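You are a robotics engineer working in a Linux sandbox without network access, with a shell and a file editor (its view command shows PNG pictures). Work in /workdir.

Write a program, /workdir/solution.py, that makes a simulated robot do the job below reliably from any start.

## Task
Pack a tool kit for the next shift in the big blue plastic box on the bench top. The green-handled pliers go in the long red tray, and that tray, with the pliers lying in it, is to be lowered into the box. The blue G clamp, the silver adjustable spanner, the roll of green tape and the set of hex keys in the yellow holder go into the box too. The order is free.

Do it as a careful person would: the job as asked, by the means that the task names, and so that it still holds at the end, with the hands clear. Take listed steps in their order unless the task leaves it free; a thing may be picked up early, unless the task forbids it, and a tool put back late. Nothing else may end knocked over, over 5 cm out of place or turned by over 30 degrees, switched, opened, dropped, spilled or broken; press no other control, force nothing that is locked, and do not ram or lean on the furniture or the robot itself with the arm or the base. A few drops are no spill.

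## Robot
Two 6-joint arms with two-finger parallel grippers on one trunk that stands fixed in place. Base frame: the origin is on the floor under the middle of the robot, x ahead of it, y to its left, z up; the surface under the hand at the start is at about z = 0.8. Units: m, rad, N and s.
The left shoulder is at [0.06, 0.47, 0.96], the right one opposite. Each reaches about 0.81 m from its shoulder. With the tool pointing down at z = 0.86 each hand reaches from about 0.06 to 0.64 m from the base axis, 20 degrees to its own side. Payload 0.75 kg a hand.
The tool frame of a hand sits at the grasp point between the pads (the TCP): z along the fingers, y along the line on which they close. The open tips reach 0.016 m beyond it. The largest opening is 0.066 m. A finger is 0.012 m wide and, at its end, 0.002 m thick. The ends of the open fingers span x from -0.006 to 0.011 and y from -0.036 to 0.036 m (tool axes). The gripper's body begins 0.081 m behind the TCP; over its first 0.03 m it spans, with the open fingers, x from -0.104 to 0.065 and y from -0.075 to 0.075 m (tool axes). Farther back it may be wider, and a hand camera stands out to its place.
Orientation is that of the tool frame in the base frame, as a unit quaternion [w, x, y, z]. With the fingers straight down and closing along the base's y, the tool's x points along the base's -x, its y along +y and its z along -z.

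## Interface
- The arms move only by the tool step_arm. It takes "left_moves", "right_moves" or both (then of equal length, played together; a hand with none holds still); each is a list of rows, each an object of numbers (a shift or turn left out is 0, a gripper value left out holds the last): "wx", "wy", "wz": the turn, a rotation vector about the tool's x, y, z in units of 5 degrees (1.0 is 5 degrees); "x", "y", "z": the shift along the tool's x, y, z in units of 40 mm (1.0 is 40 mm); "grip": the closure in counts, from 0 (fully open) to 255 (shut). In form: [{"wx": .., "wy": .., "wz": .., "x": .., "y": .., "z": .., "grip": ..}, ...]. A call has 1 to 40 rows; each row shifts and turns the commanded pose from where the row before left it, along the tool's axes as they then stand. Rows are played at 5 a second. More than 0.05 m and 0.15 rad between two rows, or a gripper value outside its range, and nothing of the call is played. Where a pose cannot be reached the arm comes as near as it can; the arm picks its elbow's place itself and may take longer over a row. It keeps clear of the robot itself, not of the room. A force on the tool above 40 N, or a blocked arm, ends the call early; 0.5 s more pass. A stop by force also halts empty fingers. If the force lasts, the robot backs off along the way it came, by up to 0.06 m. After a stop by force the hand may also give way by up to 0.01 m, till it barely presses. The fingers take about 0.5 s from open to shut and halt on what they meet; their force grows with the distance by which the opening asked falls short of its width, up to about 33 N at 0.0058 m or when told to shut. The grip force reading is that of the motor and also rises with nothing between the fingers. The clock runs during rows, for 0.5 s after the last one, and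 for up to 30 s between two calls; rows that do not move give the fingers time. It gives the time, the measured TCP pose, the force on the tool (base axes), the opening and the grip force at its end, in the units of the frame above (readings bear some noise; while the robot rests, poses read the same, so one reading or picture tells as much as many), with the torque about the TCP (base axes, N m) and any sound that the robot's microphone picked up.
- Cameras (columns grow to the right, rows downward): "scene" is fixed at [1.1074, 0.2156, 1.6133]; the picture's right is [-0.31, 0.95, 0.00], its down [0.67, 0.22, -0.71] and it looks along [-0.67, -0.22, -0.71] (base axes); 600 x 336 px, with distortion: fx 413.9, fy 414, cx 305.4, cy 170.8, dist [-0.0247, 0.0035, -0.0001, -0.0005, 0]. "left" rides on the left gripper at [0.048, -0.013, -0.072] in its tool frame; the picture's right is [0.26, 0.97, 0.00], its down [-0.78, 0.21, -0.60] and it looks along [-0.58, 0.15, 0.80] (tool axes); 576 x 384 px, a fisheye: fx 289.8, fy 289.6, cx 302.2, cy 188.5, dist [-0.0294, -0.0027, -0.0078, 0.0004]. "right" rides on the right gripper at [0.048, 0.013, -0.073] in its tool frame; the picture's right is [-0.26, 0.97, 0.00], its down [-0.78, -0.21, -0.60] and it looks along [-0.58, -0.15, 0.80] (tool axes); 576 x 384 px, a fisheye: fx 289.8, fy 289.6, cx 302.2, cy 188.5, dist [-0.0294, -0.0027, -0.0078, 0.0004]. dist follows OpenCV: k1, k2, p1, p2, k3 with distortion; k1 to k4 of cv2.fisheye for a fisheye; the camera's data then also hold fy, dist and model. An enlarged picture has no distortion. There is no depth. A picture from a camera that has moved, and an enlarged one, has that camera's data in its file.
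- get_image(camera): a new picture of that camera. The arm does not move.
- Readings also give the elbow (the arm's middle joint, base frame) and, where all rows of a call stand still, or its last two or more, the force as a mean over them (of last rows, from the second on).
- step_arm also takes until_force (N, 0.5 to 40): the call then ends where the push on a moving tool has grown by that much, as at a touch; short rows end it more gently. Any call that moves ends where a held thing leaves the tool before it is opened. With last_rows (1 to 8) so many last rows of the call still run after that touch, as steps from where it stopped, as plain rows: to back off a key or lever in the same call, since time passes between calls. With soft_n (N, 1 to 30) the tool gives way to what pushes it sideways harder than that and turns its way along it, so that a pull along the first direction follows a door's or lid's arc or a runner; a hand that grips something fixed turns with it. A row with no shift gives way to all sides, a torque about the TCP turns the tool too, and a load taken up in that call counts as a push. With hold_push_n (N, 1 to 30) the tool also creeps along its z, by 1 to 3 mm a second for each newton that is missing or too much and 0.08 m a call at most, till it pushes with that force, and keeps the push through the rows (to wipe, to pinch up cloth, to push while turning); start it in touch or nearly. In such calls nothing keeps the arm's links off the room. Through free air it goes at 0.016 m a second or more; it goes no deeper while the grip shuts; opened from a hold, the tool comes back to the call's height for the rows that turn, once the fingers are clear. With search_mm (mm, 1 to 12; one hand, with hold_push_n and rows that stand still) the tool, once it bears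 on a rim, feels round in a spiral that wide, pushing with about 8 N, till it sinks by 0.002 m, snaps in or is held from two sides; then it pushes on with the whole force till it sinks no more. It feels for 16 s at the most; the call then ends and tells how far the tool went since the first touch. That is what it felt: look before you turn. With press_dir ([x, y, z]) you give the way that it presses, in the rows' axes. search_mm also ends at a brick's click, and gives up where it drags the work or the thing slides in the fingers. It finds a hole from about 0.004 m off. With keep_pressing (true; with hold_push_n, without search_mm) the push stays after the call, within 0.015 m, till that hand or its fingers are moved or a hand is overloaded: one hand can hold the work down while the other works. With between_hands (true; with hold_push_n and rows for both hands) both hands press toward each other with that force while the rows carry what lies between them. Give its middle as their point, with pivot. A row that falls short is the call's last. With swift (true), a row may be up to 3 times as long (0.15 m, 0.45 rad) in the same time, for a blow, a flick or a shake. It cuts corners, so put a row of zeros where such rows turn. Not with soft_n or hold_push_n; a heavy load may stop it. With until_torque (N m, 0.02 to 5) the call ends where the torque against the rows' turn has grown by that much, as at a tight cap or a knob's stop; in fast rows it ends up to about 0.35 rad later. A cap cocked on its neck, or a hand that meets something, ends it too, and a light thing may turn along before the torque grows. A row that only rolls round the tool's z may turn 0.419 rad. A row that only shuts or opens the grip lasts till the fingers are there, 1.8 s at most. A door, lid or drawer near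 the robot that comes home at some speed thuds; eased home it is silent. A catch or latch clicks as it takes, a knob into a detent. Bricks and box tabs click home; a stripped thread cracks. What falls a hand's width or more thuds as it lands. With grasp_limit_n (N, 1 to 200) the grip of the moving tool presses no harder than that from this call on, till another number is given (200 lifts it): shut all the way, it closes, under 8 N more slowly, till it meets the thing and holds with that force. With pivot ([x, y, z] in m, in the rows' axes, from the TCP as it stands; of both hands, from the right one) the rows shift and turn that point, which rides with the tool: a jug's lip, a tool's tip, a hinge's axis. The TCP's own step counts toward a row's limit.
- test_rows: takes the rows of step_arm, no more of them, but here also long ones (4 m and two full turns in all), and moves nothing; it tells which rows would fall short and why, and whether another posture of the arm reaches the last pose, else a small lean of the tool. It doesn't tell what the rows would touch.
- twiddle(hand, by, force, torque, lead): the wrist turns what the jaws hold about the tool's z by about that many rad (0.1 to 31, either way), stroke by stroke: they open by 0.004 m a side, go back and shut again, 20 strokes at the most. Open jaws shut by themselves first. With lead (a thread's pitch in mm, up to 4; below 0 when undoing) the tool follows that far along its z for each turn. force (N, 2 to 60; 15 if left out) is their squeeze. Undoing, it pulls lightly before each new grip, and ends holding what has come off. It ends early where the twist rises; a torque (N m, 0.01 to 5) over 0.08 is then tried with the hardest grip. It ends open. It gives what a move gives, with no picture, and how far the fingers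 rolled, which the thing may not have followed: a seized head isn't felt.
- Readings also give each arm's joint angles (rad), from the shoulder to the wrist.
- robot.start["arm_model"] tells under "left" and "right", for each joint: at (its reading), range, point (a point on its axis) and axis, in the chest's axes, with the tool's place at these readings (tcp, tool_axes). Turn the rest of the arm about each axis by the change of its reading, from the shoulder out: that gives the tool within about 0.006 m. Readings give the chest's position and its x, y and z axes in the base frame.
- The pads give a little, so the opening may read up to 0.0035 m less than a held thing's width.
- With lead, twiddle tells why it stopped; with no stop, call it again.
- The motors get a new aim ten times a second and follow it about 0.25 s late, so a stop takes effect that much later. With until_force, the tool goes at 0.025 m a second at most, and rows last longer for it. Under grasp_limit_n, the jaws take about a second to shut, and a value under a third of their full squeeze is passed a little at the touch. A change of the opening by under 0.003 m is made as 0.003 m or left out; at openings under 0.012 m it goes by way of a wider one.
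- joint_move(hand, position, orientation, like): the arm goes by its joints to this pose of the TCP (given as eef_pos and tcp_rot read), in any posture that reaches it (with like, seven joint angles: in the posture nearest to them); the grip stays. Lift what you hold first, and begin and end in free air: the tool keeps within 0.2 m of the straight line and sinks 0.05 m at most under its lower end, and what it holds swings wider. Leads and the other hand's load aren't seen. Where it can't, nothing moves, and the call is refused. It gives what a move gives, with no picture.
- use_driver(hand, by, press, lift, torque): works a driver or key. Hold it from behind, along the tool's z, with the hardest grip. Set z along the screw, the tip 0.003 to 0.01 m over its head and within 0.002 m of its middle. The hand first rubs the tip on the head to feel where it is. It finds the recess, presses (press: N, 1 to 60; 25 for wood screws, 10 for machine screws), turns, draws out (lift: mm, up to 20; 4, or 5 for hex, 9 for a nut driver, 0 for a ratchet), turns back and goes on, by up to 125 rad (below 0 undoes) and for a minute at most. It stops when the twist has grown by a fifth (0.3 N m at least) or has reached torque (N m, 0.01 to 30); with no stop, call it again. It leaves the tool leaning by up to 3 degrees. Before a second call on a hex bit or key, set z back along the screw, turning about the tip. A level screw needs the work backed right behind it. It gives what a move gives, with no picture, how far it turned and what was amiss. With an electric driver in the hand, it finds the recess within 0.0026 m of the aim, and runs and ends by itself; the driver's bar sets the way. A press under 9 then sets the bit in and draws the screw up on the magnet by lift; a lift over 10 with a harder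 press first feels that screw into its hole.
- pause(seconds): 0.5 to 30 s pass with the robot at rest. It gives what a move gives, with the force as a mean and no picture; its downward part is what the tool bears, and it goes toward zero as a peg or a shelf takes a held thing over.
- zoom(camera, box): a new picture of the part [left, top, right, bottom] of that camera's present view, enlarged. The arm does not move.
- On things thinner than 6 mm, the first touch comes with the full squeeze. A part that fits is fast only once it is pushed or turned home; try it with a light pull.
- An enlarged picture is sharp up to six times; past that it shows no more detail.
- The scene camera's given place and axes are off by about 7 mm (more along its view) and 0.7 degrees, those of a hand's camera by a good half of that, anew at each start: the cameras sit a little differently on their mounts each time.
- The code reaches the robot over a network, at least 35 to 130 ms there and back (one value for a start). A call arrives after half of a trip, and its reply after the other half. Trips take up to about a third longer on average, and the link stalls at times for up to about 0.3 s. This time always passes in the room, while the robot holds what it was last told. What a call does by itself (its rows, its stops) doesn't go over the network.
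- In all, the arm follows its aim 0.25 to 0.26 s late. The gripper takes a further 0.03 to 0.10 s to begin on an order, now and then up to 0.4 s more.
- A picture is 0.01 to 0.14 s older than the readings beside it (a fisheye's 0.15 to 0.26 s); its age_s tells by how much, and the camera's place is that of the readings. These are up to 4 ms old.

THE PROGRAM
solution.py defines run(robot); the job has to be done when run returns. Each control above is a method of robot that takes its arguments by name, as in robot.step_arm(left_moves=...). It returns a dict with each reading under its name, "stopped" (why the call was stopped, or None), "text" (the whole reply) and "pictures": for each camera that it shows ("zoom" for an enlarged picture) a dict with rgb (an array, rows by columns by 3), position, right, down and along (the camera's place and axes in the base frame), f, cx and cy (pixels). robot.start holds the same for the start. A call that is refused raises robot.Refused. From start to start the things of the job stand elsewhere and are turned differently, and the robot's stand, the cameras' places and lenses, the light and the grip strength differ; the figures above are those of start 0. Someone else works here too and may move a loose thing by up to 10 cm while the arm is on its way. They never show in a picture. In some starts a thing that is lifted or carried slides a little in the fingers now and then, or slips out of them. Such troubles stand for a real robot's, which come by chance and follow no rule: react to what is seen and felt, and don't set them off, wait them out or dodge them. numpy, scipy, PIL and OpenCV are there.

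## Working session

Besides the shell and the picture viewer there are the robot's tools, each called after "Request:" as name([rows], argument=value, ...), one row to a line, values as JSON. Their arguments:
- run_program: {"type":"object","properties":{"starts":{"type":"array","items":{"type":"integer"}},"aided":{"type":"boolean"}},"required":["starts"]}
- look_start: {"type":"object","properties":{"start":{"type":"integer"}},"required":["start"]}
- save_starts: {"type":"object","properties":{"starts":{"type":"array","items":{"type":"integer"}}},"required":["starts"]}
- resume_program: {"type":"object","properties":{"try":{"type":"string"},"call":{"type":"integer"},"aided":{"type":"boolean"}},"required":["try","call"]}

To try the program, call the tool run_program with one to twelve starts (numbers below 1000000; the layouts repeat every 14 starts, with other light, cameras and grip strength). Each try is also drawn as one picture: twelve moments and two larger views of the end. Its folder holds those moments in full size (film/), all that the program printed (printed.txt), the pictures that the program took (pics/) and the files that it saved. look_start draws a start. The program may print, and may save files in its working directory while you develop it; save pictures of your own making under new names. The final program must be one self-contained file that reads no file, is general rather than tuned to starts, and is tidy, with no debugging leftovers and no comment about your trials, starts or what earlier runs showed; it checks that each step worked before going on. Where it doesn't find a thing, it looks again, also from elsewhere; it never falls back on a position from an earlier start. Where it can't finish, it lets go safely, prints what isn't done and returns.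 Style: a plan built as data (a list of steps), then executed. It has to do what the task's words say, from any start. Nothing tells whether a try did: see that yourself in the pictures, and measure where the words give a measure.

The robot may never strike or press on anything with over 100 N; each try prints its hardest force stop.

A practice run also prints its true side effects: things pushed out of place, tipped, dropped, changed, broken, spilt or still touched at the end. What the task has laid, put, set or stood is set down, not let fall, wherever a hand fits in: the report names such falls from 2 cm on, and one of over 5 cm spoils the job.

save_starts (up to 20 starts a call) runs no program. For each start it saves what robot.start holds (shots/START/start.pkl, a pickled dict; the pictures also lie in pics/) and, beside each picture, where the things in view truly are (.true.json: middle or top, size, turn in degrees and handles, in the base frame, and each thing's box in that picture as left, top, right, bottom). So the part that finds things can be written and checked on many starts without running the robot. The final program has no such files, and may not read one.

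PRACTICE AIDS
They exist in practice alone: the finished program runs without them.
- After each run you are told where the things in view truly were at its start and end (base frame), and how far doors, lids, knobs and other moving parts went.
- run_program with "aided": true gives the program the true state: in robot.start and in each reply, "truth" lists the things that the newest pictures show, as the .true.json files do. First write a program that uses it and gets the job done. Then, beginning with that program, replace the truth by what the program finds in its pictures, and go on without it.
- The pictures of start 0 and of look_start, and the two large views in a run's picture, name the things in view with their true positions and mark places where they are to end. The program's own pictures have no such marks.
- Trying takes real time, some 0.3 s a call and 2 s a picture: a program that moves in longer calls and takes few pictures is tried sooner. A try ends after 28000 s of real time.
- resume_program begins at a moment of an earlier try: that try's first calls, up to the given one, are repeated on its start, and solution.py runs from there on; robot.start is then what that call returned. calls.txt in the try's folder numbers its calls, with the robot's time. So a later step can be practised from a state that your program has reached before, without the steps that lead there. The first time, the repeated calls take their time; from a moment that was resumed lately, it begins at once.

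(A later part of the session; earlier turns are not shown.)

```bash
cd /workdir/dev; cat p2.py
```

```text
# ---------------------------------------------------------------- the map

LEVEL = spread(60, 60, 0.6, 0.3, 0.3, 40)       # a thing that lies flat, but anywhere
ASKEW = spread(60, 60, 12, 10, 10, 40)          # one that may lie on another
JUST_LAID = spread(6, 6, 1.5, 1.5, 1.5, 4)
PLAY = spread(3, 3, 3, 2, 2, 2)                 # by which an arm's error may jump
CERTAIN, SURE, LIKELY = 0.88, 0.7, 0.5          # scores of a match


@dataclass(eq=False)
class Shot:
    """A view, with the sensor that took it and where that was said to be."""
    view: View
    sensor: str
    anchor: np.ndarray      # the scene camera's stated pose, or the hand's reading
    mount: np.ndarray       # the camera in the anchor's frame


class Map:
    """Kalman filter over the poses of the things and the errors of the scene camera and the arms."""

    def __init__(self):
        names = ["scene", *SIDES, *SHAPES]
        self.slots = {name: np.arange(6 * k, 6 * k + 6) for k, name in enumerate(names)}
        self.poses = {name: np.eye(4) for name in names}
        self.shapes = {}                        # of the things whose place is known
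        self.covariance = np.zeros((6 * len(names),) * 2)
        self.loosen("scene", spread(9, 9, 9, 0.7, 0.7, 0.7))
        for side in SIDES:
            self.loosen(side, spread(4, 4, 4, 2.5, 2.5, 2.5))

    def loosen(self, name, covariance):
        self.covariance[np.ix_(self.slots[name], self.slots[name])] += covariance

    def put(self, name, shape, pose, covariance):
        self.covariance[self.slots[name]] = self.covariance[:, self.slots[name]] = 0
        self.shapes[name], self.poses[name] = shape, pose
        self.loosen(name, covariance)

    def forget(self, name):
        self.shapes.pop(name, None)

    def camera(self, shot):
        return nudge(shot.anchor, self.poses[shot.sensor]) @ shot.mount

    def within(self, pose, holder):
        """Whether a pose lies inside the walls of the box or the tray."""
        if holder not in self.shapes:
            return False
        shape, at = self.shapes[holder], (inv(self.poses[holder]) @ pose)[:3, 3]
        return shape.inset(at) > 0 and at[2] < shape.height

    def fits(self, shape, pose, holder, proud=0.007):
        """Whether a shape at this pose is in the box or the tray, standing no more than so proud of its rim."""
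        corners, walls = apply(inv(self.poses[holder]) @ pose, shape.corners), self.shapes[holder]
        return walls.inset(corners).min() > -0.005 and corners[:, 2].max() < walls.height + proud

    def seated(self, name, holder):
        return {name, holder} <= self.shapes.keys() and self.fits(self.shapes[name], self.poses[name], holder)

    def contents(self, holder):
        """The things that lie in a thing."""
        if holder not in self.shapes or not self.shapes[holder].hollow:
            return []
        return [name for name in self.shapes if name not in (holder, "box") and self.within(self.poses[name], holder)]

    def level(self, name, pose):
        """The height of what the named thing would lie on there."""
        for holder in ("tray", "box"):
            if name not in (holder, "box") and self.within(pose, holder):
                return self.poses[holder][2, 3] + self.shapes[holder].hollow[2]
        return BENCH

    def hidden(self, shot, name):
        """A test for points, in the camera's frame, that walls or other things in the box hide from it."""
        camera, view = self.camera(shot), shot.view
        walls = [(self.shapes[holder], inv(self.poses[holder]) @ camera)
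                 for holder in ("box", "tray") if holder in self.shapes and name not in (holder, "box")]
        if not walls:
            return None
        mask = np.zeros_like(view.blind)
        for other in set(self.contents("box")) - {name, "tray"}:
            mask += view.silhouette(self.shapes[other].parts, inv(camera) @ self.poses[other])
        return lambda points: np.any([sample(mask, view.pixels(points), 0) > 0.5] + [
            shape.hides(apply(pose, points), pose[:3, 3]) for shape, pose in walls], 0)

    def sensitivity(self, shot, name):
        """How the thing's pose in the picture changes with each state of the filter."""
        pose = self.poses[name]
        lever = pose[:3, 3] - shot.anchor[:3, 3]
        back = np.kron(np.eye(2), pose[:3, :3].T)
        carry = np.eye(6)
        carry[:3, 3:] = np.cross(np.eye(3), lever).T
        jacobian = np.zeros((6, len(self.covariance)))
        jacobian[:, self.slots[name]], jacobian[:, self.slots[shot.sensor]] = back, -back @ carry
        return jacobian

    def absorb(self, shot, name, match, gate=30):
        """Take in a match, unless it contradicts the map."""
        eye = inv(match.pose)[:3, 3]
        vague = self.shapes[name].vague
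        noise = 2 * match.noise + spread(0.6, 0.6, 0.6, 0.6, 0.6, 0.4) * vague ** 2
        noise[:3, :3] += np.outer(eye, eye) * min(0.007 * vague, 0.006 / norm(eye)) ** 2
        before, change = dict(self.poses), np.zeros(len(self.covariance))
        for _ in range(3):
            jacobian = self.sensitivity(shot, name)
            miss = untwist(inv(self.poses[name]) @ self.camera(shot) @ match.pose) + match.offset + jacobian @ change
            weight = inv(jacobian @ self.covariance @ jacobian.T + noise)
            gain = self.covariance @ jacobian.T @ weight
            change = gain @ miss
            self.poses = {key: nudge(pose, twist(change[self.slots[key]])) for key, pose in before.items()}
        if miss @ weight @ miss > gate:
            self.poses = before
            return False
        self.covariance -= gain @ jacobian @ self.covariance
        self.covariance = (self.covariance + self.covariance.T) / 2
        return True

    def adopt(self, shot, name, shape, match):
        """Take in a match as a fresh sighting, wherever the thing was thought to be."""
        pose = self.camera(shot) @ match.pose
        yaw, before, contents = yaw_of(pose), self.poses[name], self.contents(name)
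        if shape.period:
            yaw = yaw_of(before) + wrap(yaw - yaw_of(before), shape.period)
        lying = flat(*pose[:2, 3], yaw, self.level(name, pose))
        for covariance, gate in ((LEVEL, 30), (ASKEW, np.inf)):
            self.put(name, shape, lying, covariance)
            if self.absorb(shot, name, match, gate):
                break
        for other in contents:
            self.put(other, self.shapes[other], self.poses[name] @ inv(before) @ self.poses[other], JUST_LAID)

    def track(self, shot, name):
        """Match a thing near where it is thought to be; gives the match and whether it was taken in."""
        shape, pose = self.shapes[name], inv(self.camera(shot)) @ self.poses[name]
        jacobian = self.sensitivity(shot, name)
        covariance = jacobian @ self.covariance @ jacobian.T + spread(2, 2, 2, 1, 1, 1)
        doubt = np.sqrt(np.diag(covariance))
        reach = 2.5 * (doubt[:3].max() + doubt[3:].max() * shape.radius) * shot.view.f / norm(pose[:3, 3])
        hidden = self.hidden(shot, name)
        match = fit(shot.view, shape.colour, shape.contour, pose, covariance, reach, hidden)
        for x, y in ((0, 0), (0.008, 0), (-0.008, 0), (0, 0.006), (0, -0.006)):
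            if shape.vague > 1 and match.in_view > 0.15 and match.support < 0.8:
                other = fit(shot.view, shape.colour, shape.contour, pose @ shift(x, y), covariance, 11, hidden)
                match = max(match, other, key=lambda item: item.support)
        taken = match.support > SURE and match.in_view > 0.12 and self.absorb(shot, name, match)
        if not taken and match.support > CERTAIN and match.in_view > 0.3 and shot.sensor in SIDES:
            self.loosen(shot.sensor, PLAY)
            taken = self.absorb(shot, name, match)
        return match, taken

    def seek(self, shot, name, area):
        """The shapes and matches by which a thing may show in an area, the best first."""
        camera, hidden, found = self.camera(shot), self.hidden(shot, name), []
        for shape in SHAPES[name]:
            for pose in candidates(shot.view, camera, shape, BENCH, area, hidden):
                pose[2, 3] = self.level(name, pose)
                match = fit(shot.view, shape.colour, shape.contour, inv(camera) @ pose,
                            spread(20, 20, 8, 2, 2, 9), 11, hidden)
                found.append((shape, match))
                if match.score > CERTAIN:
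                    return found[-1:]
        return sorted(found, key=lambda item: -item[1].score)


def around(pose, reach):
    return tuple((centre - reach, centre + reach) for centre in pose[:2, 3])


# ---------------------------------------------------------------- the arms

UPRIGHT = np.diag([-1.0, 1, -1, 1])         # between the tool frame and the hand frame
UPPER_ARM, FOREARM, WRIST = 0.306, 0.300, 0.200
STRETCHED, EASY_REACH, REACH = 0.520, 0.560, 0.588      # from the shoulder to the wrist
STRENGTH = 12.4                                         # of the shoulder beyond its friction, N m
GIVE = np.array([3.8, 6.8, 3.8, 10, 10, 30]) * 1e-3     # of the joints, rad per N m
IDLE = np.array([0, 0.8, -0.25, 0, 0, 0])               # their torques in free air, friction aside
ROW_KEYS, ROW_UNITS = ("x", "y", "z", "wx", "wy", "wz"), np.repeat([0.04, 5 * DEG], 3)
CRUISE = BENCH + 0.178                      # height of the TCP on its way
TOUCH = 3.0                                 # upward force on the hand that tells of a touch, N
HANGING = 1.8                               # downward force that tells of something hanging on it, N


class Trouble(Exception):
    """A step did not go as planned."""


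class Link:
    """The robot, with its latest readings."""

    def __init__(self, robot):
        self.robot, self.readings = robot, robot.start

    def call(self, control, **arguments):
        try:
            reply = getattr(self.robot, control)(**arguments)
        except self.robot.Refused as refusal:
            raise Trouble(f"{control} was refused: {refusal}") from refusal
        if "left_eef_pos" in reply:
            self.readings = reply
        return reply


class Arm:
    """One arm, moved by the true poses of its hand."""

    def __init__(self, side, link, chart):
        self.side, self.link, self.chart = side, link, chart
        self.load = None                    # the Load that it carries
        start = link.readings
        chest = frame(np.transpose(start["chest axes"]), start["chest position"])
        self.shoulder = apply(chest, start["arm_model"][side]["point"][1])
        self.sign = 1 if side == "left" else -1
        self.home = flat(self.shoulder[0] + 0.22, self.shoulder[1] - 0.07 * self.sign, 0, BENCH + 0.27)
        self.mount = inv(self.reading) @ View(start["pictures"][side]).stated
        self.mount[:3, 3] = (-0.048, -0.0128 * self.sign, 0.0725)

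    @property
    def reading(self):
        w, *xyz = self.read("tcp_rot")
        return frame(Rotation.from_quat([*xyz, w]).as_matrix(), self.read("eef_pos")) @ UPRIGHT

    @property
    def pose(self):
        return nudge(self.reading, self.chart.poses[self.side])

    def read(self, name):
        return self.link.readings[f"{self.side}_{name}"]

    def parts(self):
        """The hand and the forearm as convex parts in the base frame."""
        ends = np.array([self.read("elbow"), apply(self.pose, (0, 0, WRIST))])
        hand = [apply(self.pose, part) for part in HAND_BLOCKS + finger_blocks(self.read("width"))]
        return hand + tube([(*end, 0.045, 0.045) for end in ends])

    def as_read(self, poses):
        """The readings at which the hand truly has these poses."""
        error, poses = self.chart.poses[self.side], np.array(poses)
        poses[..., :3, :3] = error[:3, :3].T @ poses[..., :3, :3]
        poses[..., :3, 3] -= error[:3, 3]
        return poses

    def span(self, readings):
        """From the shoulder to the wrist."""
        return readings[..., :3, 3] + WRIST * readings[..., :3, 2] - self.shoulder

    def joints(self, readings):
        """Heading, rise of the upper arm, bend of the elbow, and the wrist's roll, pitch and turn."""
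        span = self.span(readings)
        length = norm(span, axis=-1)
        bend = np.arccos(np.clip((length ** 2 - UPPER_ARM ** 2 - FOREARM ** 2) / (2 * UPPER_ARM * FOREARM), -1, 1))
        rise = np.arcsin(span[..., 2] / length) + np.arctan2(np.sin(bend), UPPER_ARM / FOREARM + np.cos(bend))
        heading = np.arctan2(span[..., 1], span[..., 0])
        x, y, z = np.moveaxis(readings[..., :3, :3], (-2, -1), (0, 1))
        x, y = np.cos(heading) * x + np.sin(heading) * y, np.cos(heading) * y - np.sin(heading) * x
        x, z = np.cos(rise - bend) * x + np.sin(rise - bend) * z, np.cos(rise - bend) * z - np.sin(rise - bend) * x
        wrist = np.arctan2(-y[2], z[2]), np.arcsin(np.clip(x[2], -1, 1)), np.arctan2(-x[1], x[0])
        return np.stack([heading, rise, bend, *wrist], -1)

    def reading_at(self, joints):
        heading, rise, bend = joints[:3]
        upper_arm = frame(turn([0, 0, heading]) @ turn([0, -rise, 0]), self.shoulder) @ shift(x=UPPER_ARM)
        forearm = frame(turn([0, bend, 0])) @ shift(x=FOREARM)
        return upper_arm @ forearm @ frame(Rotation.from_euler("XYZ", joints[3:]).as_matrix()) @ shift(z=-WRIST)

    def torques(self, reading, force, moment):
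        """What the joints bear for a force and a moment at the wrist."""
        joints = self.joints(reading)
        moved = np.array([self.reading_at(joints + step) for step in 1e-5 * np.eye(6)])
        turns = Rotation.from_matrix(moved[:, :3, :3] @ reading[:3, :3].T).as_rotvec()
        return -((self.span(moved) - self.span(reading)) @ force + turns @ moment) / 1e-5

    @property
    def effort(self):
        force = self.link.readings.get(f"{self.side}_mean force", self.read("contact_force"))
        return self.torques(self.reading, force, self.read("wrist_torque"))

    def friction(self, reading):
        """The torque that each joint needs to move; the shoulder's grows with the arm's overhang."""
        return np.array([0.25, 0.8 + 4.5 * norm(self.span(reading)[:2]), 1.85, 0.1, 0.35, 0.03])

    def burden(self, way):
        """The downward force on the hand, once it has moved up (way 1) or down (way -1)."""
        return (self.effort - IDLE - way * self.friction(self.reading))[1] / norm(self.span(self.reading)[:2])

    def touching(self):
        """Whether the hand, having moved down, bears on something."""
        return self.burden(-1) < -TOUCH * max(1, 0.4 / norm(self.span(self.reading)[:2]))

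    def duty(self, readings, weight):
        """What the shoulder bears with this weight in the hand, as a share of the most that it can lift."""
        wrist, hand = self.span(readings), readings[..., :3, 3] - self.shoulder
        return (14 * norm(wrist[..., :2], axis=-1) + (4 + weight) * norm(hand[..., :2], axis=-1)) / STRENGTH

    def strain(self, poses, weight=0.0):
< truncated lines 298-390 >
...075 * norm(self.span(self.as_read(pose))[:2]) ** 2, 0.005)

    def lower(self, goal):
        """Go down to a pose in short steps, until the hand bears on something; gives how much is left."""
        for reading in self.line(self.reading, self.as_read(goal), self.soft_step(goal)):
            self.go(nudge(reading, self.chart.poses[self.side]), 0.01)
            if self.touching():
                break
        return self.pose[2, 3] - goal[2, 3]

    def settle(self, goal, tolerance, tries=4):
        """Correct the hand's pose until it is at the goal; not where the shoulder can only lower the load."""
        if self.load and self.duty(self.reading, WEIGHTS[self.load.hold.name]) > 0.97:
            return
        for _ in range(tries):
            miss = untwist(inv(self.pose) @ goal)
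            if norm(miss[:3]) < tolerance and norm(miss[3:]) < tolerance / 0.12:
                return
            self.go(goal)

    def feel_floor(self, pose):
        """Go down until the fingertips touch, which they should at this pose, and take that as the hand's height."""
        depth = -0.005
        while not self.touching() and depth < 0.008:
            depth = max(depth, pose[2, 3] - self.pose[2, 3]) + min(0.4 * self.soft_step(pose), 0.003)
            self.go(shift(z=-depth) @ pose, 0.01)
        self.chart.poses[self.side] = shift(z=pose[2, 3] - self.pose[2, 3]) @ self.chart.poses[self.side]

    def fingers(self, opening):
        self.play([{"grip": float(np.clip(255 * (1 - opening / FULL_OPENING), 0, 255))}, {}])


# ---------------------------------------------------------------- choosing grips and places

def wire(part, step=0.01):
    """Points along the edges of a block."""
    pairs = [(a, a | bit) for a in range(8) for bit in (1, 2, 4) if not a & bit]
    return np.vstack([np.linspace(part[a], part[b], int(norm(part[a] - part[b]) / step) + 2) for a, b in pairs])


BODY = np.vstack([wire(part) for part in HAND_BLOCKS])
PINCH = np.array([-0.003, 0, -0.012])       # where the fingers press, in the hand frame
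GAPS = {"box": 0.012, "tray": 0.004}        # by how much the fingers open to let go in there
ROOM = 0.09                                 # from the box, for an upright hand to work beside it


def hand_points(opening):
    return np.vstack([BODY] + [wire(part, 0.006) for part in finger_blocks(opening)])


def crowding(gap, least, wanted):
    """The cost of a gap: none if it is as wanted, infinite under the least."""
    return np.where(gap < least, np.inf, 3 * (1 - ramp(gap, least, wanted)) ** 2)


@dataclass(eq=False)
class Hold:
    """An arm's hand on a thing."""
    arm: Arm
    name: str
    shape: Shape
    grip: Grip
    pose: np.ndarray        # of the hand in the thing's frame
    cost: float


@dataclass(eq=False)
class Load:
    """A thing that is being carried."""
    hold: Hold              # as it was taken
    pose: np.ndarray        # of the hand in the thing's frame, as last seen
    width: float            # of the fingers when they had shut on it
    origin: np.ndarray      # of the thing where it was taken
    contents: dict          # the shapes, and the poses in its frame, of what lies in it
    weight: float = 0.0

    def holds(self):
        """Two ways to set it down: held level as it hangs, or left to be turned level by the floor."""
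        pinch = apply(self.hold.pose, PINCH)
        slide = self.hold.pose @ inv(self.pose)
        level = frame(turn([0, 0, yaw_of(slide)]), apply(slide, pinch)) @ shift(*-pinch)
        droop = np.arccos(min(slide[2, 2], 1))
        headroom = crowding(apply(self.pose, BODY)[:, 2].min(), 0.008, 0.025)
        return [replace(self.hold, pose=self.pose, cost=1 + headroom),
                replace(self.hold, pose=inv(level) @ self.hold.pose, cost=(droop / (8 * DEG)) ** 2)]


def hand_on(grip, flip, pitch, roll):
    """The hand's pose in a thing's frame, at a grip and with a lean in degrees."""
    angles = grip.yaw + flip, pitch * DEG, (roll + grip.lean * np.cos(flip)) * DEG
    rotation = Rotation.from_euler("ZYX", angles).as_matrix()
    tips = block((-0.008, 0.002), (-grip.snug / 2, grip.snug / 2), (-TIP,)) @ rotation.T
    x, y, _ = rotation @ PINCH
    return frame(rotation, (grip.x - x, grip.y - y, grip.tip_height - tips[:, 2].min()))


def clearance_cost(chart, lying, points, ignored, margin=0.0):
    """The cost of how near points in the frame of a thing, lying at a pose, come to the things not ignored."""
    cost = 0.0
    for other, shape in chart.shapes.items():
        near = apply(inv(chart.poses[other]) @ lying, points)
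        near = near[(near[:, 2] < shape.height + 0.04) & (norm(near[:, :2], axis=1) < shape.radius + 0.04)]
        if other not in ignored and len(near):
            gap = shape.distance(near, shape.hollow and chart.within(lying, other))
            cost += crowding(gap - margin, *((0.006, 0.03) if shape.height > 0.05 else (-0.002, 0.012)))
    return cost


def tray_grips(chart):
    """Pinches of the tray's long walls, the cheapest beside the weight of what lies in it."""
    weight = sum(0.75 * apply(inv(chart.poses["tray"]) @ chart.poses[name], (0.012, 0, 0))[0]
                 for name in chart.contents("tray")[:1])
    return [Grip(x, y, 0, 0.0025, 0.013, 0.003, ((x - weight) / 0.03) ** 2)
            for x in weight + np.arange(-0.04, 0.041, 0.01) for y in (-0.031, 0.031)]


def holds_on(chart, arms, name, ignored=()):
    """The ways in which the arms can take a thing where it lies, the easiest first; the firm ones, if there are any."""
    lying, holds = chart.poses[name], []
    for grip in tray_grips(chart) if name == "tray" else chart.shapes[name].grips:
        points = hand_points(grip.opening)
        pitches = [p for p in (0, 10, -10, 18, -18, 25, -25, 32, -32, 38, -38, 44, -44) if abs(p) <= grip.pitch]
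        rolls = [r for r in (0, 8, -8, 16, -16, 24, -24) if abs(r) <= grip.roll]
        for flip, pitch, roll in itertools.product((0, np.pi), pitches, rolls):
            pose = hand_on(grip, flip, pitch, roll)
            strains = [(arm, arm.strain(shift(z=0.03) @ lying @ pose, WEIGHTS[name])) for arm in arms]
            strains = [(arm, strain) for arm, strain in strains if np.isfinite(strain)]
            if strains:
                cost = grip.cost + (pitch / grip.pitch) ** 2 + abs(roll / 8) ** 3
                cost += crowding(apply(pose, BODY)[:, 2].min(), 0.008, 0.025)
                cost += clearance_cost(chart, lying, apply(pose, points), {name, *ignored})
                holds += [Hold(arm, name, chart.shapes[name], grip, pose, cost + strain)
                          for arm, strain in strains if np.isfinite(cost)]
    return sorted([hold for hold in holds if hold.grip.firm] or holds, key=lambda hold: hold.cost)


def tips(hold):
    """The poses in which a held thing may be set down, level or tipped across the grip, each with its cost."""
    pinch = frame(turn([0, 0, hold.grip.yaw]), apply(hold.pose, PINCH))
    for angle in (0, 7, -7, 14, -14):
        tip = pinch @ frame(turn([angle * DEG, 0, 0])) @ inv(pinch)
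        rise = -apply(tip, hold.shape.corners)[:, 2].min() if angle else 0
        yield abs(angle) / 3 + abs(rise) / 0.003, shift(z=rise) @ tip


class Places:
    """Where on the box's floor a thing can be laid with one of its holds, in the box's frame."""

    def __init__(self, chart, holds):
        self.shape = shape = holds[0].shape
        length, width, floor = BOX.hollow
        walls = np.array([length, width, length, width]) / 2
        grid = [np.arange(-(size // 0.024), size // 0.024 + 1) * 0.012 for size in (length, width)]
        x, y, turns = (column.ravel() for column in np.meshgrid(*grid, np.arange(len(HEADINGS))))
        spun = (np.arange(len(HEADINGS)) - turns[:, None]) % len(HEADINGS)
        moved = np.c_[x, y] @ DIRECTIONS.T
        room = (walls - (shape.extents[spun] + moved)[:, ::QUARTER]).min(1)
        x, y, turns, spun, moved, room = (column[room > 0.008] for column in (x, y, turns, spun, moved, room))
        self.poses = np.array([flat(0, 0, yaw, floor) for yaw in HEADINGS])[turns]
        self.poses[:, 0, 3], self.poses[:, 1, 3] = x, y
        self.outlines = shape.extents[spun] + moved
        self.fingers = self.outlines.copy()
        self.costs, self.holds, self.tips = np.full(len(x), np.inf), np.full(len(x), None), self.poses.copy()
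        over_rim = shift(z=BOX.height + 0.02) @ chart.poses["box"] @ self.poses
        ways = [(hold.cost + cost, hold, tip) for hold in holds[:200] for cost, tip in tips(hold)]
        for cost, hold, tip in sorted(ways, key=lambda way: way[0])[:250]:
            points = apply(tip @ hold.pose, hand_points(hold.grip.width + 0.02))
            heights = points[:, 2] - max(points[:, 2].min() - 0.02, 0)
            low = extents(points[heights < BOX.height + 0.012])
            gap = (walls - low[spun[:, ::QUARTER]] - moved[:, ::QUARTER]).min(1)
            costs = cost + crowding(gap, 0.008, 0.035)
            better = np.flatnonzero(costs < self.costs)
            costs[better] += hold.arm.strain(over_rim[better] @ tip @ hold.pose, WEIGHTS[hold.name])
            better = better[costs[better] < self.costs[better]]
            self.costs[better], self.holds[better], self.tips[better] = costs[better], hold, tip
            self.fingers[better] = extents(points[heights < 0.03])[spun[better]] + moved[better]
        self.costs += crowding(room, 0.008, 0.03)
        keep = np.isfinite(self.costs)
        for column in ("poses", "outlines", "fingers", "costs", "holds", "tips"):
            setattr(self, column, getattr(self, column)[keep])


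def overlap_cost(lower, under, outlines, fingers):
    """The cost of laying a thing, with its outline and the fingers', beside or on a shape with the extents under."""
    opposite = np.roll(under, 2 * QUARTER, -1)
    gap = np.minimum((-outlines - opposite).max(-1), (-fingers - opposite).max(-1) + 0.005)
    return 2 * ramp(-gap, -0.022, 0) ** 2 + lower.cover_cost * (ramp(-gap, -0.005, 0.003) + 20 * np.maximum(-gap, 0))


def arrange(places, there):
    """A place for each thing in turn, such that they cost least together; by taking some out and laying them anew."""
    alone = [options.costs + sum(overlap_cost(*lower, options.outlines, options.fingers) for lower in there)
             for options in places]

    @functools.lru_cache(200)
    def pair(thing, other, place):
        free, fixed = places[thing], places[other]
        if other < thing:
            return overlap_cost(fixed.shape, fixed.outlines[place], free.outlines, free.fingers)
        return overlap_cost(free.shape, free.outlines, fixed.outlines[place], fixed.fingers[place])

    def costs(thing, layout):
        return alone[thing] + sum(pair(thing, *laid) for laid in layout.items())

    random, found = np.random.default_rng(0), []
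    total, layout = np.inf, {}
    for heat in np.tile(np.geomspace(2, 0.05, 60), 3 * len(places) - 2):
        trial = {thing: place for thing, place in layout.items() if random.random() < 0.55}
        for thing in random.permutation([thing for thing in range(len(places)) if thing not in trial]).tolist():
            trial[thing] = np.argmin(costs(thing, trial) - heat * random.gumbel(size=len(alone[thing])))
        cost = sum(costs(thing, {other: trial[other] for other in range(thing)})[trial[thing]] for thing in trial)
        if cost < total + 20 * heat:
            total, layout = cost, trial
            found.append((total, layout))
    return min(found, key=lambda item: item[0])[1]


def place_in_box(chart, holds, later):
    """The hold, and the pose in the box, that leave the best places for the later things."""
    there = [(shape, extents(apply(inv(chart.poses["box"]) @ chart.poses[name], shape.corners)))
             for name, shape in chart.shapes.items() if name in chart.contents("box") and name != holds[0].name]
    first = Places(chart, holds)
    if not len(first.costs):
        raise Trouble(f"no place in the box can be reached with the {holds[0].name}")
    place = arrange([first] + [places for places in later if len(places.costs)], there)[0]
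    return first.holds[place], first.poses[place] @ first.tips[place]


def place_in_tray(chart, holds):
    """The hold, and the pose in the tray, by which a thing is laid along its middle.

    Where the fingers would not fit between the walls, the thing is set on its rear end with its front raised.
    """
    options = []
    for hold in holds:
        fingers = np.vstack([wire(part, MM) for part in finger_wedges(hold.grip.width + GAPS["tray"])])
        rear = hold.shape.extents[2 * QUARTER] - 0.006
        for tilt in np.arange(0, 14, 0.5) * DEG:
            raised = shift(x=-0.012 - rear, z=TRAY.hollow[2]) @ frame(turn([0, -tilt, 0])) @ shift(x=rear)
            if TRAY.distance(apply(raised @ hold.pose, fingers), from_within=True) > 0.002:
                break
        points = apply(raised @ hold.pose, hand_points(hold.grip.width))
        for yaw in (0, np.pi):
            lying = chart.poses["tray"] @ flat(0, 0, yaw)
            cost = hold.cost + hold.arm.strain(shift(z=0.06) @ lying @ raised @ hold.pose) + (hold.pose[0, 0] > 0)
            cost += clearance_cost(chart, lying, points[points[:, 2] > 0.04], {hold.name})
            options.append((cost, hold, flat(0, 0, yaw) @ raised))
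    cost, hold, seat = min(options, key=lambda option: option[0])
    if not np.isfinite(cost):
        raise Trouble(f"the tray cannot be reached with the {hold.name}")
    return hold, seat


def room_beside(chart, name, pose):
    """How far from the box the hand has to work on a thing that lies at this pose."""
    spot = [(grip.x, grip.y, 0) for grip in chart.shapes[name].grips] + [(0, 0, 0)]
    return BOX.distance(apply(inv(chart.poses["box"]) @ pose, spot[:1]))


def place_aside(chart, holds):
    """A hold, and a free pose on the bench close by, where the box is not in the hand's way; or None."""
    name, shape = holds[0].name, holds[0].shape
    rim, _ = walk(hull(shape.corners) * [1, 1, 0], 0.008)
    steps, options = np.arange(-0.12, 0.121, 0.012), []
    for x, y, yaw in itertools.product(steps, steps, np.arange(-2, 3) * 15 * DEG):
        lying = nudge(chart.poses[name], flat(x, y, yaw))
        cost = crowding(room_beside(chart, name, lying), ROOM + 0.005, ROOM + 0.025) + norm([x, y, 0.1 * yaw]) / 0.03
        if np.isfinite(cost):
            options.append((cost + 2 * clearance_cost(chart, lying, rim, {name}, 0.008), lying))
    options = [(cost + hold.cost + hold.arm.strain(shift(z=0.03) @ lying @ hold.pose, WEIGHTS[name])
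                + clearance_cost(chart, lying, apply(hold.pose, hand_points(hold.grip.opening)), {name}), hold, lying)
               for cost, lying in sorted(options, key=lambda option: option[0])[:15] for hold in holds[:15]]
    cost, hold, lying = min(options, key=lambda option: option[0], default=(np.inf, None, None))
    return (hold, lying) if np.isfinite(cost) else None
```

```bash
cd /workdir/dev; cat p3.py
```

```text
# ---------------------------------------------------------------- looking

def at_height(pose, z):
    return shift(z=z - pose[2, 3]) @ pose


def apart(a, b):
    """How far two poses differ, with a turn counted at 0.1 m from its axis."""
    difference = untwist(inv(a) @ b)
    return norm(difference[:3]) + 0.1 * norm(difference[3:])


class Scout:
    """Moves the hands over the bench, and keeps the map up to date with the cameras."""

    def __init__(self, robot):
        self.link, self.chart = Link(robot), Map()
        self.arms = [Arm(side, self.link, self.chart) for side in SIDES]
        self.first_pictures = robot.start["pictures"]
        self.scene = View(self.first_pictures["scene"])
        self.whites = {}

    def hover(self, arm, pose, reach=EASY_REACH):
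        """The pose at a height where the hand and its load clear the box."""
        height = CRUISE
        if arm.load:
            corners = np.vstack([apply(at_height(hand, 0) @ inv(arm.load.pose), arm.load.hold.shape.corners)
                                 for hand in (arm.pose, pose)])
            height = max(height, BENCH + BOX.height + 0.035 - corners[:, 2].min())
        return arm.drawn_in(at_height(pose, height), reach)

    def rise(self, arm):
        if arm.pose[2, 3] < self.hover(arm, arm.pose)[2, 3] - 0.012:
            arm.go(self.hover(arm, arm.pose), pace=0.015)

    def travel(self, arm, goal):
        """Go up and over to a pose, with the other arm out of the way."""
        for other in self.arms:
            if other is not arm and apart(other.pose, other.home) > 0.05:
                self.rise(other)
                other.go(other.home)
        if apart(arm.pose, goal) > 0.02:
            self.rise(arm)
            arm.go(goal, pace=0.02 if arm.load else 0.03)

    def go_home(self):
        for arm in self.arms:
            self.travel(arm, arm.home)

    def hand_shot(self, arm, picture=None):
        if picture is None:
            self.link.call("pause", seconds=0.5)
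            arm.check_grip()
            picture = self.link.call("get_image", camera=arm.side)["pictures"][arm.side]
        view = View(picture, self.whites.get(arm.side))
        view.cover(finger_blocks(arm.read("width")), inv(arm.mount))
        if arm.load:
            self.measure_load(arm, view)
            view.cover(arm.load.hold.shape.parts, inv(arm.load.pose @ arm.mount))
        return Shot(view, arm.side, arm.reading, arm.mount)

    def measure_load(self, arm, view):
        """Find how the carried thing lies in the hand; it may have slid or swung round the pinch."""
        load, shape, grip = arm.load, arm.load.hold.shape, arm.load.hold.grip
        pivot = frame(turn([0, 0, grip.yaw]), apply(load.pose, PINCH))
        swings = [pivot @ frame(turn([roll * DEG, pitch * DEG, 0])) @ inv(pivot)
                  for roll, pitch in itertools.product((0, grip.wobble, -grip.wobble), (0, 15, -15, 35, -35))]
        best = None
        for hand in [load.hold.pose] + [swing @ load.pose for swing in swings]:
            match = fit(view, shape.colour, shape.contour, inv(hand @ arm.mount),
                        spread(4, 1.5, 2.5, grip.wobble, 8, min(grip.wobble, 4)), 22, pivot=pivot)
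            slid = apply(inv(arm.mount @ match.pose), PINCH) - apply(load.hold.pose, PINCH)
            match.support *= norm(slid) < 0.025
            if best is None or match.in_view > 0.12 and match.support > best.support + 0.12:
                best = match
            if best.support > 0.8:
                break
        seen = inv(arm.mount @ best.pose)
        if best.support > (LIKELY if apart(seen, load.pose) < 0.025 else SURE):
            load.pose = seen
        return best

    def scene_shot(self, area):
        """An enlarged picture of an area of the bench, or None if the scene camera does not see it."""
        camera = nudge(self.scene.stated, self.chart.poses["scene"])
        pixels = self.scene.pixels(apply(inv(camera), block(*area, (BENCH, BENCH + 0.03))))
        size = self.scene.blind.shape[::-1]
        low, high = np.clip(pixels.min(0), 0, size), np.clip(pixels.max(0), 0, size)
        if (high - low).min() < 20:
            return None
        reply = self.link.call("zoom", camera="scene", box=[int(edge) for edge in (*low, *high)])
        view = View(reply["pictures"]["zoom"], self.scene.white)
        shot = Shot(view, "scene", view.stated, np.eye(4))
        for arm in self.arms:
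            view.cover(arm.parts(), inv(self.chart.camera(shot)))
        return shot

    def nearest_arm(self, point):
        return min(self.arms, key=lambda arm: norm(point[:2] - arm.shoulder[:2]))

    def search(self, name, shots, area, least, ruled_out=()):
        """Put a thing on the map where it shows best in these shots, within reach and by at least this score."""
        best = None
        for shot in filter(None, shots):
            for shape, match in self.chart.seek(shot, name, area):
                point = (self.chart.camera(shot) @ match.pose)[:2, 3]
                if match.score > least and norm(point - self.nearest_arm(point).shoulder[:2]) < 0.8 \
                        and all(norm(point - other) > 0.03 for other in ruled_out):
                    best, least = (shot, name, shape, match), match.score
            if least > CERTAIN:
                break
        if best:
            self.chart.adopt(*best)
        return bool(best)

    def refresh(self, shot, target=None):
        """Bring the map up to date with a shot, seeking the target and what has gone; gives what it showed."""
        chart, shown = self.chart, set()
        if target in chart.shapes and target != "box":
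            chart.loosen(target, spread(4, 4, 0, 0, 0, 3))
        for name in [name for name in SHAPES if shot and name in chart.shapes]:
            match, taken = chart.track(shot, name)
            sought = name == target or match.in_view > 0.6 and match.support < 0.4
            if taken or sought and self.search(name, [shot], around(chart.poses[name], 0.12), SURE):
                shown.add(name)
        return shown

    def overview(self):
        """Check the box, and what lies round it, with the scene camera."""
        return self.refresh(self.scene_shot(around(self.chart.poses["box"], 0.3)), "box")

    def look_over(self, arm, point, bearing=0.0):
        """A shot of a point on the bench by a hand camera above it."""
        way = point[:2] - arm.shoulder[:2]
        above = flat(*arm.shoulder[:2] + way * max(1, 0.28 / norm(way)), np.arctan2(*way[::-1]) + bearing, CRUISE + 0.015)
        self.travel(arm, arm.drawn_in(above @ shift(x=-0.06), EASY_REACH))
        return self.hand_shot(arm)

    def vantages(self):
        """Shots that together cover the work area, from ever more places."""
        for ys in ((-0.6, -0.1), (0.1, 0.6), (-0.25, 0.25)):
            self.go_home()
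            yield self.scene_shot(((0.25, 0.8), ys))
        for arm in self.arms:
            self.go_home()
            yield self.hand_shot(arm)
        for y, x in itertools.product((-0.1, -0.3, -0.5, 0.1, 0.3, 0.5), (0.36, 0.6)):
            yield self.look_over(self.nearest_arm(np.array([x, y])), np.array([x, y]))

    def leads(self, name):
        """The places where a thing may be, one by one, with the thing put on the map at each."""
        if name in self.chart.shapes:
            yield self.chart.poses[name][:2, 3]
        tried = []
        for shot in self.vantages():
            if self.search(name, [shot], WORK_AREA, LIKELY, tried):
                tried.append(self.chart.poses[name][:2, 3])
                yield tried[-1]

    def find(self, name):
        """Look at a thing from above, wherever it now is; gives the things that this look showed."""
        for point in self.leads(name):
            for bearing in (0, 0.6, -0.6):
                shown = self.overview() if name == "box" else set()
                if name not in shown:
                    shown = self.refresh(self.look_over(self.nearest_arm(point), point, bearing), name)
                if name in shown:
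                    return shown
            self.chart.forget(name)
        raise Trouble(f"the {name} cannot be found")

    def inspect(self, names, shown=frozenset()):
        """Make sure where these things are, unless they have just been shown."""
        for name in names:
            if name not in shown:
                shown = shown | self.find(name)

    def survey(self):
        """Calibrate the hand cameras, and put on the map what can be seen from afar."""
        self.search("box", [Shot(self.scene, "scene", self.scene.stated, np.eye(4))], WORK_AREA, LIKELY)
        for arm in self.arms:
            picture = self.first_pictures[arm.side]
            arm.mount = calibrate_mount(View(picture), arm.mount, arm.read("width"))
            self.refresh(self.hand_shot(arm, picture))
        shots = list(itertools.islice(self.vantages(), 5))
        for arm, shot in zip(self.arms, shots[3:]):
            self.whites[arm.side] = shot.view.white
        for name in SHAPES:
            if name in self.chart.shapes or self.search(name, shots, WORK_AREA, LIKELY):
                for shot in filter(None, shots):
                    self.chart.track(shot, name)


# ---------------------------------------------------------------- handling

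class Blocked(Trouble):
    """The load could not be set down there; it is still in the hand."""


class Packer(Scout):
    """Carries out the steps of a plan."""

    def __init__(self, robot, plan):
        super().__init__(robot)
        self.plan, self.made = plan, set()
        self.unproven = []                  # the holds that were tried, but did not last until the thing was let go

    def ready(self, step):
        return step.carrying is None or self.chart.seated(step.carrying, step.thing)

    def done(self, step):
        return step in self.made and self.chart.seated(step.thing, step.holder) and self.ready(step)

    def holds(self, name):
        holds = holds_on(self.chart, self.arms, name)
        if not holds:
            raise Trouble(f"the {name} cannot be reached")
        for hold, tried in itertools.product(holds, self.unproven):
            hold.cost += tried.name == name and apart(hold.pose, tried.pose) < 0.02
        return sorted(holds, key=lambda hold: hold.cost)

    def hampered(self, name):
        """Whether a thing, as it lies, offers no firm hold by which it can be laid in the box."""
        holds = self.holds(name)
        return not holds[0].grip.firm or not len(Places(self.chart, holds).costs)

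    def choose(self, step, holds, later):
        return place_in_box(self.chart, holds, later) if step.holder == "box" else place_in_tray(self.chart, holds)

    def later_places(self, step):
        """Where in the box the things of the other open steps could go."""
        places = []
        for other in self.plan:
            if other != step and other.holder == step.holder and other.thing in self.chart.shapes and not self.done(other):
                holds = holds_on(self.chart, self.arms, other.thing)
                if not holds or not holds[0].grip.firm:
                    holds = holds_on(self.chart, self.arms, other.thing, ignored={"box"})
                places += [Places(self.chart, holds)] if holds else []
        return places

    def grasp(self, hold):
        """Bring the hand down on a thing, watching it on the way, and shut the fingers on it."""
        arm, name, grip, chart = hold.arm, hold.name, hold.grip, self.chart
        spare = (grip.opening - grip.snug) / 2 * abs(hold.pose[2, 1]) / hold.pose[2, 2]

        def goal():
            """As deep as the wide open fingers may go."""
            return chart.poses[name] @ hold.pose @ shift(z=spare)

        def check(shown):
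            points = apply(hold.pose, hand_points(grip.opening))
            if not shown or chart.shapes[name] is not hold.shape or apart(goal(), planned) > 0.025:
                raise Trouble(f"the {name} is no longer where it was")
            if not np.isfinite(clearance_cost(chart, chart.poses[name], points, {name}, -0.003)):
                raise Trouble(f"there is no room for the hand at the {name}")

        planned = goal()
        arm.fingers(grip.opening)
        self.travel(arm, self.hover(arm, planned))
        self.overview()
        self.refresh(self.hand_shot(arm))
        check(True)
        arm.settle(self.hover(arm, goal()), 6 * MM, 1)
        if arm.lower(shift(z=0.04) @ goal()) > 0.015:
            raise Trouble(f"something is in the way of the {name}")
        check(name in self.refresh(self.hand_shot(arm), name))
        self.unproven.append(hold)
        arm.settle(shift(z=0.03) @ goal(), 2 * MM, 3)
        if arm.lower(shift(z=0.003) @ goal()) > 0.007:
            raise Trouble(f"the fingers came down on the {name}")
        if arm.touching():
            arm.go(shift(z=0.003) @ arm.pose, 0.01)
        if grip.snug < grip.opening - 0.003:
            arm.fingers(grip.snug)
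        arm.feel_floor(shift(z=-grip.tip_height) @ chart.poses[name] @ hold.pose)
        arm.go(chart.poses[name] @ hold.pose, 0.01)
        arm.settle(chart.poses[name] @ hold.pose, 2 * MM, 2)
        arm.fingers(0)
        width = arm.read("width")
        if not max(grip.width - 0.009, 0.3 * grip.width) < width < grip.width + 0.009:
            arm.fingers(max(grip.opening, width + 0.004))
            raise Trouble(f"the fingers missed the {name}")
        lying = chart.poses[name]
        contents = {other: (chart.shapes[other], inv(lying) @ chart.poses[other]) for other in chart.contents(name)}
        taken = replace(hold, shape=hold.shape.shut or hold.shape, pose=inv(lying) @ arm.pose)
        arm.load = Load(taken, taken.pose, width, lying, contents)
        for other in (name, *contents):
            chart.forget(other)
        self.made = {step for step in self.made if name not in (step.thing, step.carrying)}

    def pick(self, hold):
        arm = hold.arm
        self.grasp(hold)
        arm.go(shift(z=0.04) @ arm.pose, pace=0.008)
        arm.load.weight = np.clip(arm.burden(1), 0, 7)
        self.hand_shot(arm)

    def lift(self, arm):
        """Raise the load to the height of its way, and make sure that it is not sliding out of the fingers."""
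        load = arm.load
        self.rise(arm)
        self.hand_shot(arm)
        if arm.read("width") < min(load.width, load.hold.grip.width) - 0.0025 and not self.chart.within(load.origin, "box"):
            raise Trouble(f"the {load.hold.name} is sliding out of the fingers")

    def lay(self, arm, step, later):
        """Bring the load down until it rests in the step's holder."""
        chart, load, holder = self.chart, arm.load, step.holder
        holds = load.holds()
        hold, seat = self.choose(step, holds, later)
        planned = chart.poses[holder] @ seat

        def goal():
            return chart.poses[holder] @ seat @ load.holds()[holds.index(hold)].pose

        def look(shown=frozenset()):
            shown = shown | self.refresh(self.hand_shot(arm), None if holder in shown else holder)
            if holder not in shown:
                shown = self.refresh(self.scene_shot(around(planned, 0.25)), holder)
            if holder not in shown or apart(chart.poses[holder] @ seat, planned) > 0.02:
                raise Blocked(f"the {holder} is no longer where it was")

        self.travel(arm, self.hover(arm, goal(), REACH))
        look(self.overview() & {"box"})
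        arm.settle(self.hover(arm, goal(), REACH), 5 * MM, 2)
        heights, tolerance, pile = ((0.05,), 4 * MM, 0.025) if holder == "box" else ((0.055, 0.035), 1.3 * MM, 0)
        for height in heights:
            if arm.lower(shift(z=height) @ goal()) > 0.015:
                raise Blocked(f"something is in the way into the {holder}")
            look({"box"})
            arm.settle(at_height(goal(), arm.pose[2, 3]), tolerance)
        arm.lower(shift(z=-0.002) @ goal())
        self.hand_shot(arm)
        inside = chart.fits(load.hold.shape, arm.pose @ inv(load.pose), holder, proud=0.035)
        if not inside or arm.pose[2, 3] > goal()[2, 3] + pile + 0.015:
            raise Blocked(f"the {step.thing} did not come down in the {holder}")

    def release(self, arm, gap):
        """Let go of the load and draw the fingers out; gives the things that a look then shows."""
        chart, rest, opening = self.chart, arm.pose, arm.read("width") + gap
        height = (rest @ inv(arm.load.pose))[2, 3]
        arm.fingers(opening)
        if arm.read("width") < min(opening, FULL_OPENING) - 0.0015:
            arm.fingers(arm.read("width") - 0.001)          # or they would jam between the tray's walls
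        name = arm.unload(JUST_LAID)
        self.unproven.pop()
        laid = chart.poses[name]
        for tries_left in (2, 1, 0):
            arm.go(shift(z=0.04) @ rest, pace=0.008)
            burdened = arm.burden(1) > HANGING
            shown = self.refresh(self.hand_shot(arm), name)
            came_along = chart.poses[name][2, 3] > max(height, laid[2, 3]) + 0.024 if name in shown else burdened
            if not came_along or not tries_left:
                break
            arm.lower(rest)
            arm.go(shift(z=-0.004) @ arm.pose, pace=0.01)   # this frees a fingertip that has caught on an edge
            if tries_left == 1:
                arm.fingers(opening + 0.008)
            chart.put(name, chart.shapes[name], laid, JUST_LAID)
        self.withdraw(arm)
        return shown

    def put(self, arm, lying):
        """Lower the load to a pose below it and leave it there."""
        arm.lower(shift(z=-0.002) @ lying @ arm.load.holds()[1].pose)
        self.release(arm, 0.005)

    def withdraw(self, arm):
        self.rise(arm)
        if arm.read("width") < FULL_OPENING - 0.004:
            arm.fingers(FULL_OPENING)

    def make_room(self, name):
        """If a thing lies too near the box for the hand to work there, move it a little way off; tells if it did."""
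        cramped = 0 < room_beside(self.chart, name, self.chart.poses[name]) < ROOM
        choice = cramped and place_aside(self.chart, self.holds(name))
        if choice:
            hold, lying = choice
            self.pick(hold)
            hold.arm.go(shift(z=0.04) @ lying @ hold.pose, pace=0.01)
            self.put(hold.arm, lying)
        return bool(choice)

    def squeeze(self, name):
        """Shut a thing that lies open, where it lies."""
        hold = self.holds(name)[0]
        self.grasp(hold)
        self.inspect([name], self.release(hold.arm, 0.012))
        if self.chart.shapes[name].shut:
            raise Trouble(f"the {name} did not stay shut")

    def perform(self, step):
        """Make a step, and look whether it holds."""
        chart, things = self.chart, [name for name in (step.thing, step.carrying) if name]
        self.inspect(["box", step.holder] + things, {"box"} & chart.shapes.keys())
        if self.done(step):
            return
        if step.holder == "tray" and self.make_room("tray"):
            self.inspect([step.holder] + things)
        if step.holder == "box" and self.hampered(step.thing) and self.make_room(step.thing):
            self.inspect(things)
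        if chart.shapes[step.thing].shut:
            self.squeeze(step.thing)
        if not self.ready(step):
            raise Trouble(f"the {step.thing} does not hold the {step.carrying}")
        later = self.later_places(step)
        hold, _ = self.choose(step, self.holds(step.thing), later)
        self.pick(hold)
        self.lift(hold.arm)
        for tries_left in (2, 1, 0):
            try:
                self.lay(hold.arm, step, later)
                break
            except Blocked:
                if not tries_left:
                    raise
                self.rise(hold.arm)
        self.made.add(step)
        self.inspect(things, self.release(hold.arm, GAPS[step.holder]))
        if not self.done(step):
            raise Trouble(f"the {step.thing} did not stay in the {step.holder}")

    def put_back(self, arm):
        self.travel(arm, self.hover(arm, arm.load.origin @ arm.load.hold.pose))
        self.put(arm, arm.load.origin)

    def put_down(self, arm):
        self.put(arm, at_height(arm.pose @ inv(arm.load.holds()[1].pose), BENCH))

    def recover(self):
        """Leave the hands empty, open and up; a load goes back to where it was taken."""
        for arm in self.arms:
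            for way in (self.put_back, self.put_down):
                with suppress(Trouble):
                    if arm.load:
                        way(arm)
            with suppress(Trouble):
                self.withdraw(arm)

    def review(self):
        """With the hands out of the way, see whether the steps that were made still hold."""
        self.go_home()
        shown = self.overview() if "box" in self.chart.shapes else set()
        self.inspect(["box"] + [step.thing for step in self.plan if step in self.made], shown)


# ---------------------------------------------------------------- the plan

@dataclass(frozen=True)
class Step:
    """Lay a thing in a holder, with another thing lying in it if one is named."""
    thing: str
    holder: str
    carrying: str = None


PLAN = [
    Step("pliers", "tray"),
    Step("tray", "box", carrying="pliers"),
    Step("spanner", "box"),
    Step("clamp", "box"),
    Step("hex keys", "box"),
    Step("tape", "box"),
]
ROUNDS, TRIES = 3, 3        # passes through the plan, and tries of a step in each


def run(robot):
    packer = Packer(robot, PLAN)

    def attempt(action, *arguments):
        try:
            action(*arguments)
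        except Trouble as trouble:
            print(f"Trouble: {trouble}.")
            packer.recover()

    attempt(packer.survey)
    for _ in range(ROUNDS):
        for step in PLAN:
            for _ in range(TRIES):
                if not packer.done(step) and packer.ready(step):
                    attempt(packer.perform, step)
        attempt(packer.review)
        if all(map(packer.done, PLAN)):
            break
    attempt(packer.go_home)
    undone = [f"the {step.thing} into the {step.holder}" for step in PLAN if not packer.done(step)]
    print(f"Not done: {', '.join(undone)}." if undone else "The kit is packed.")
```

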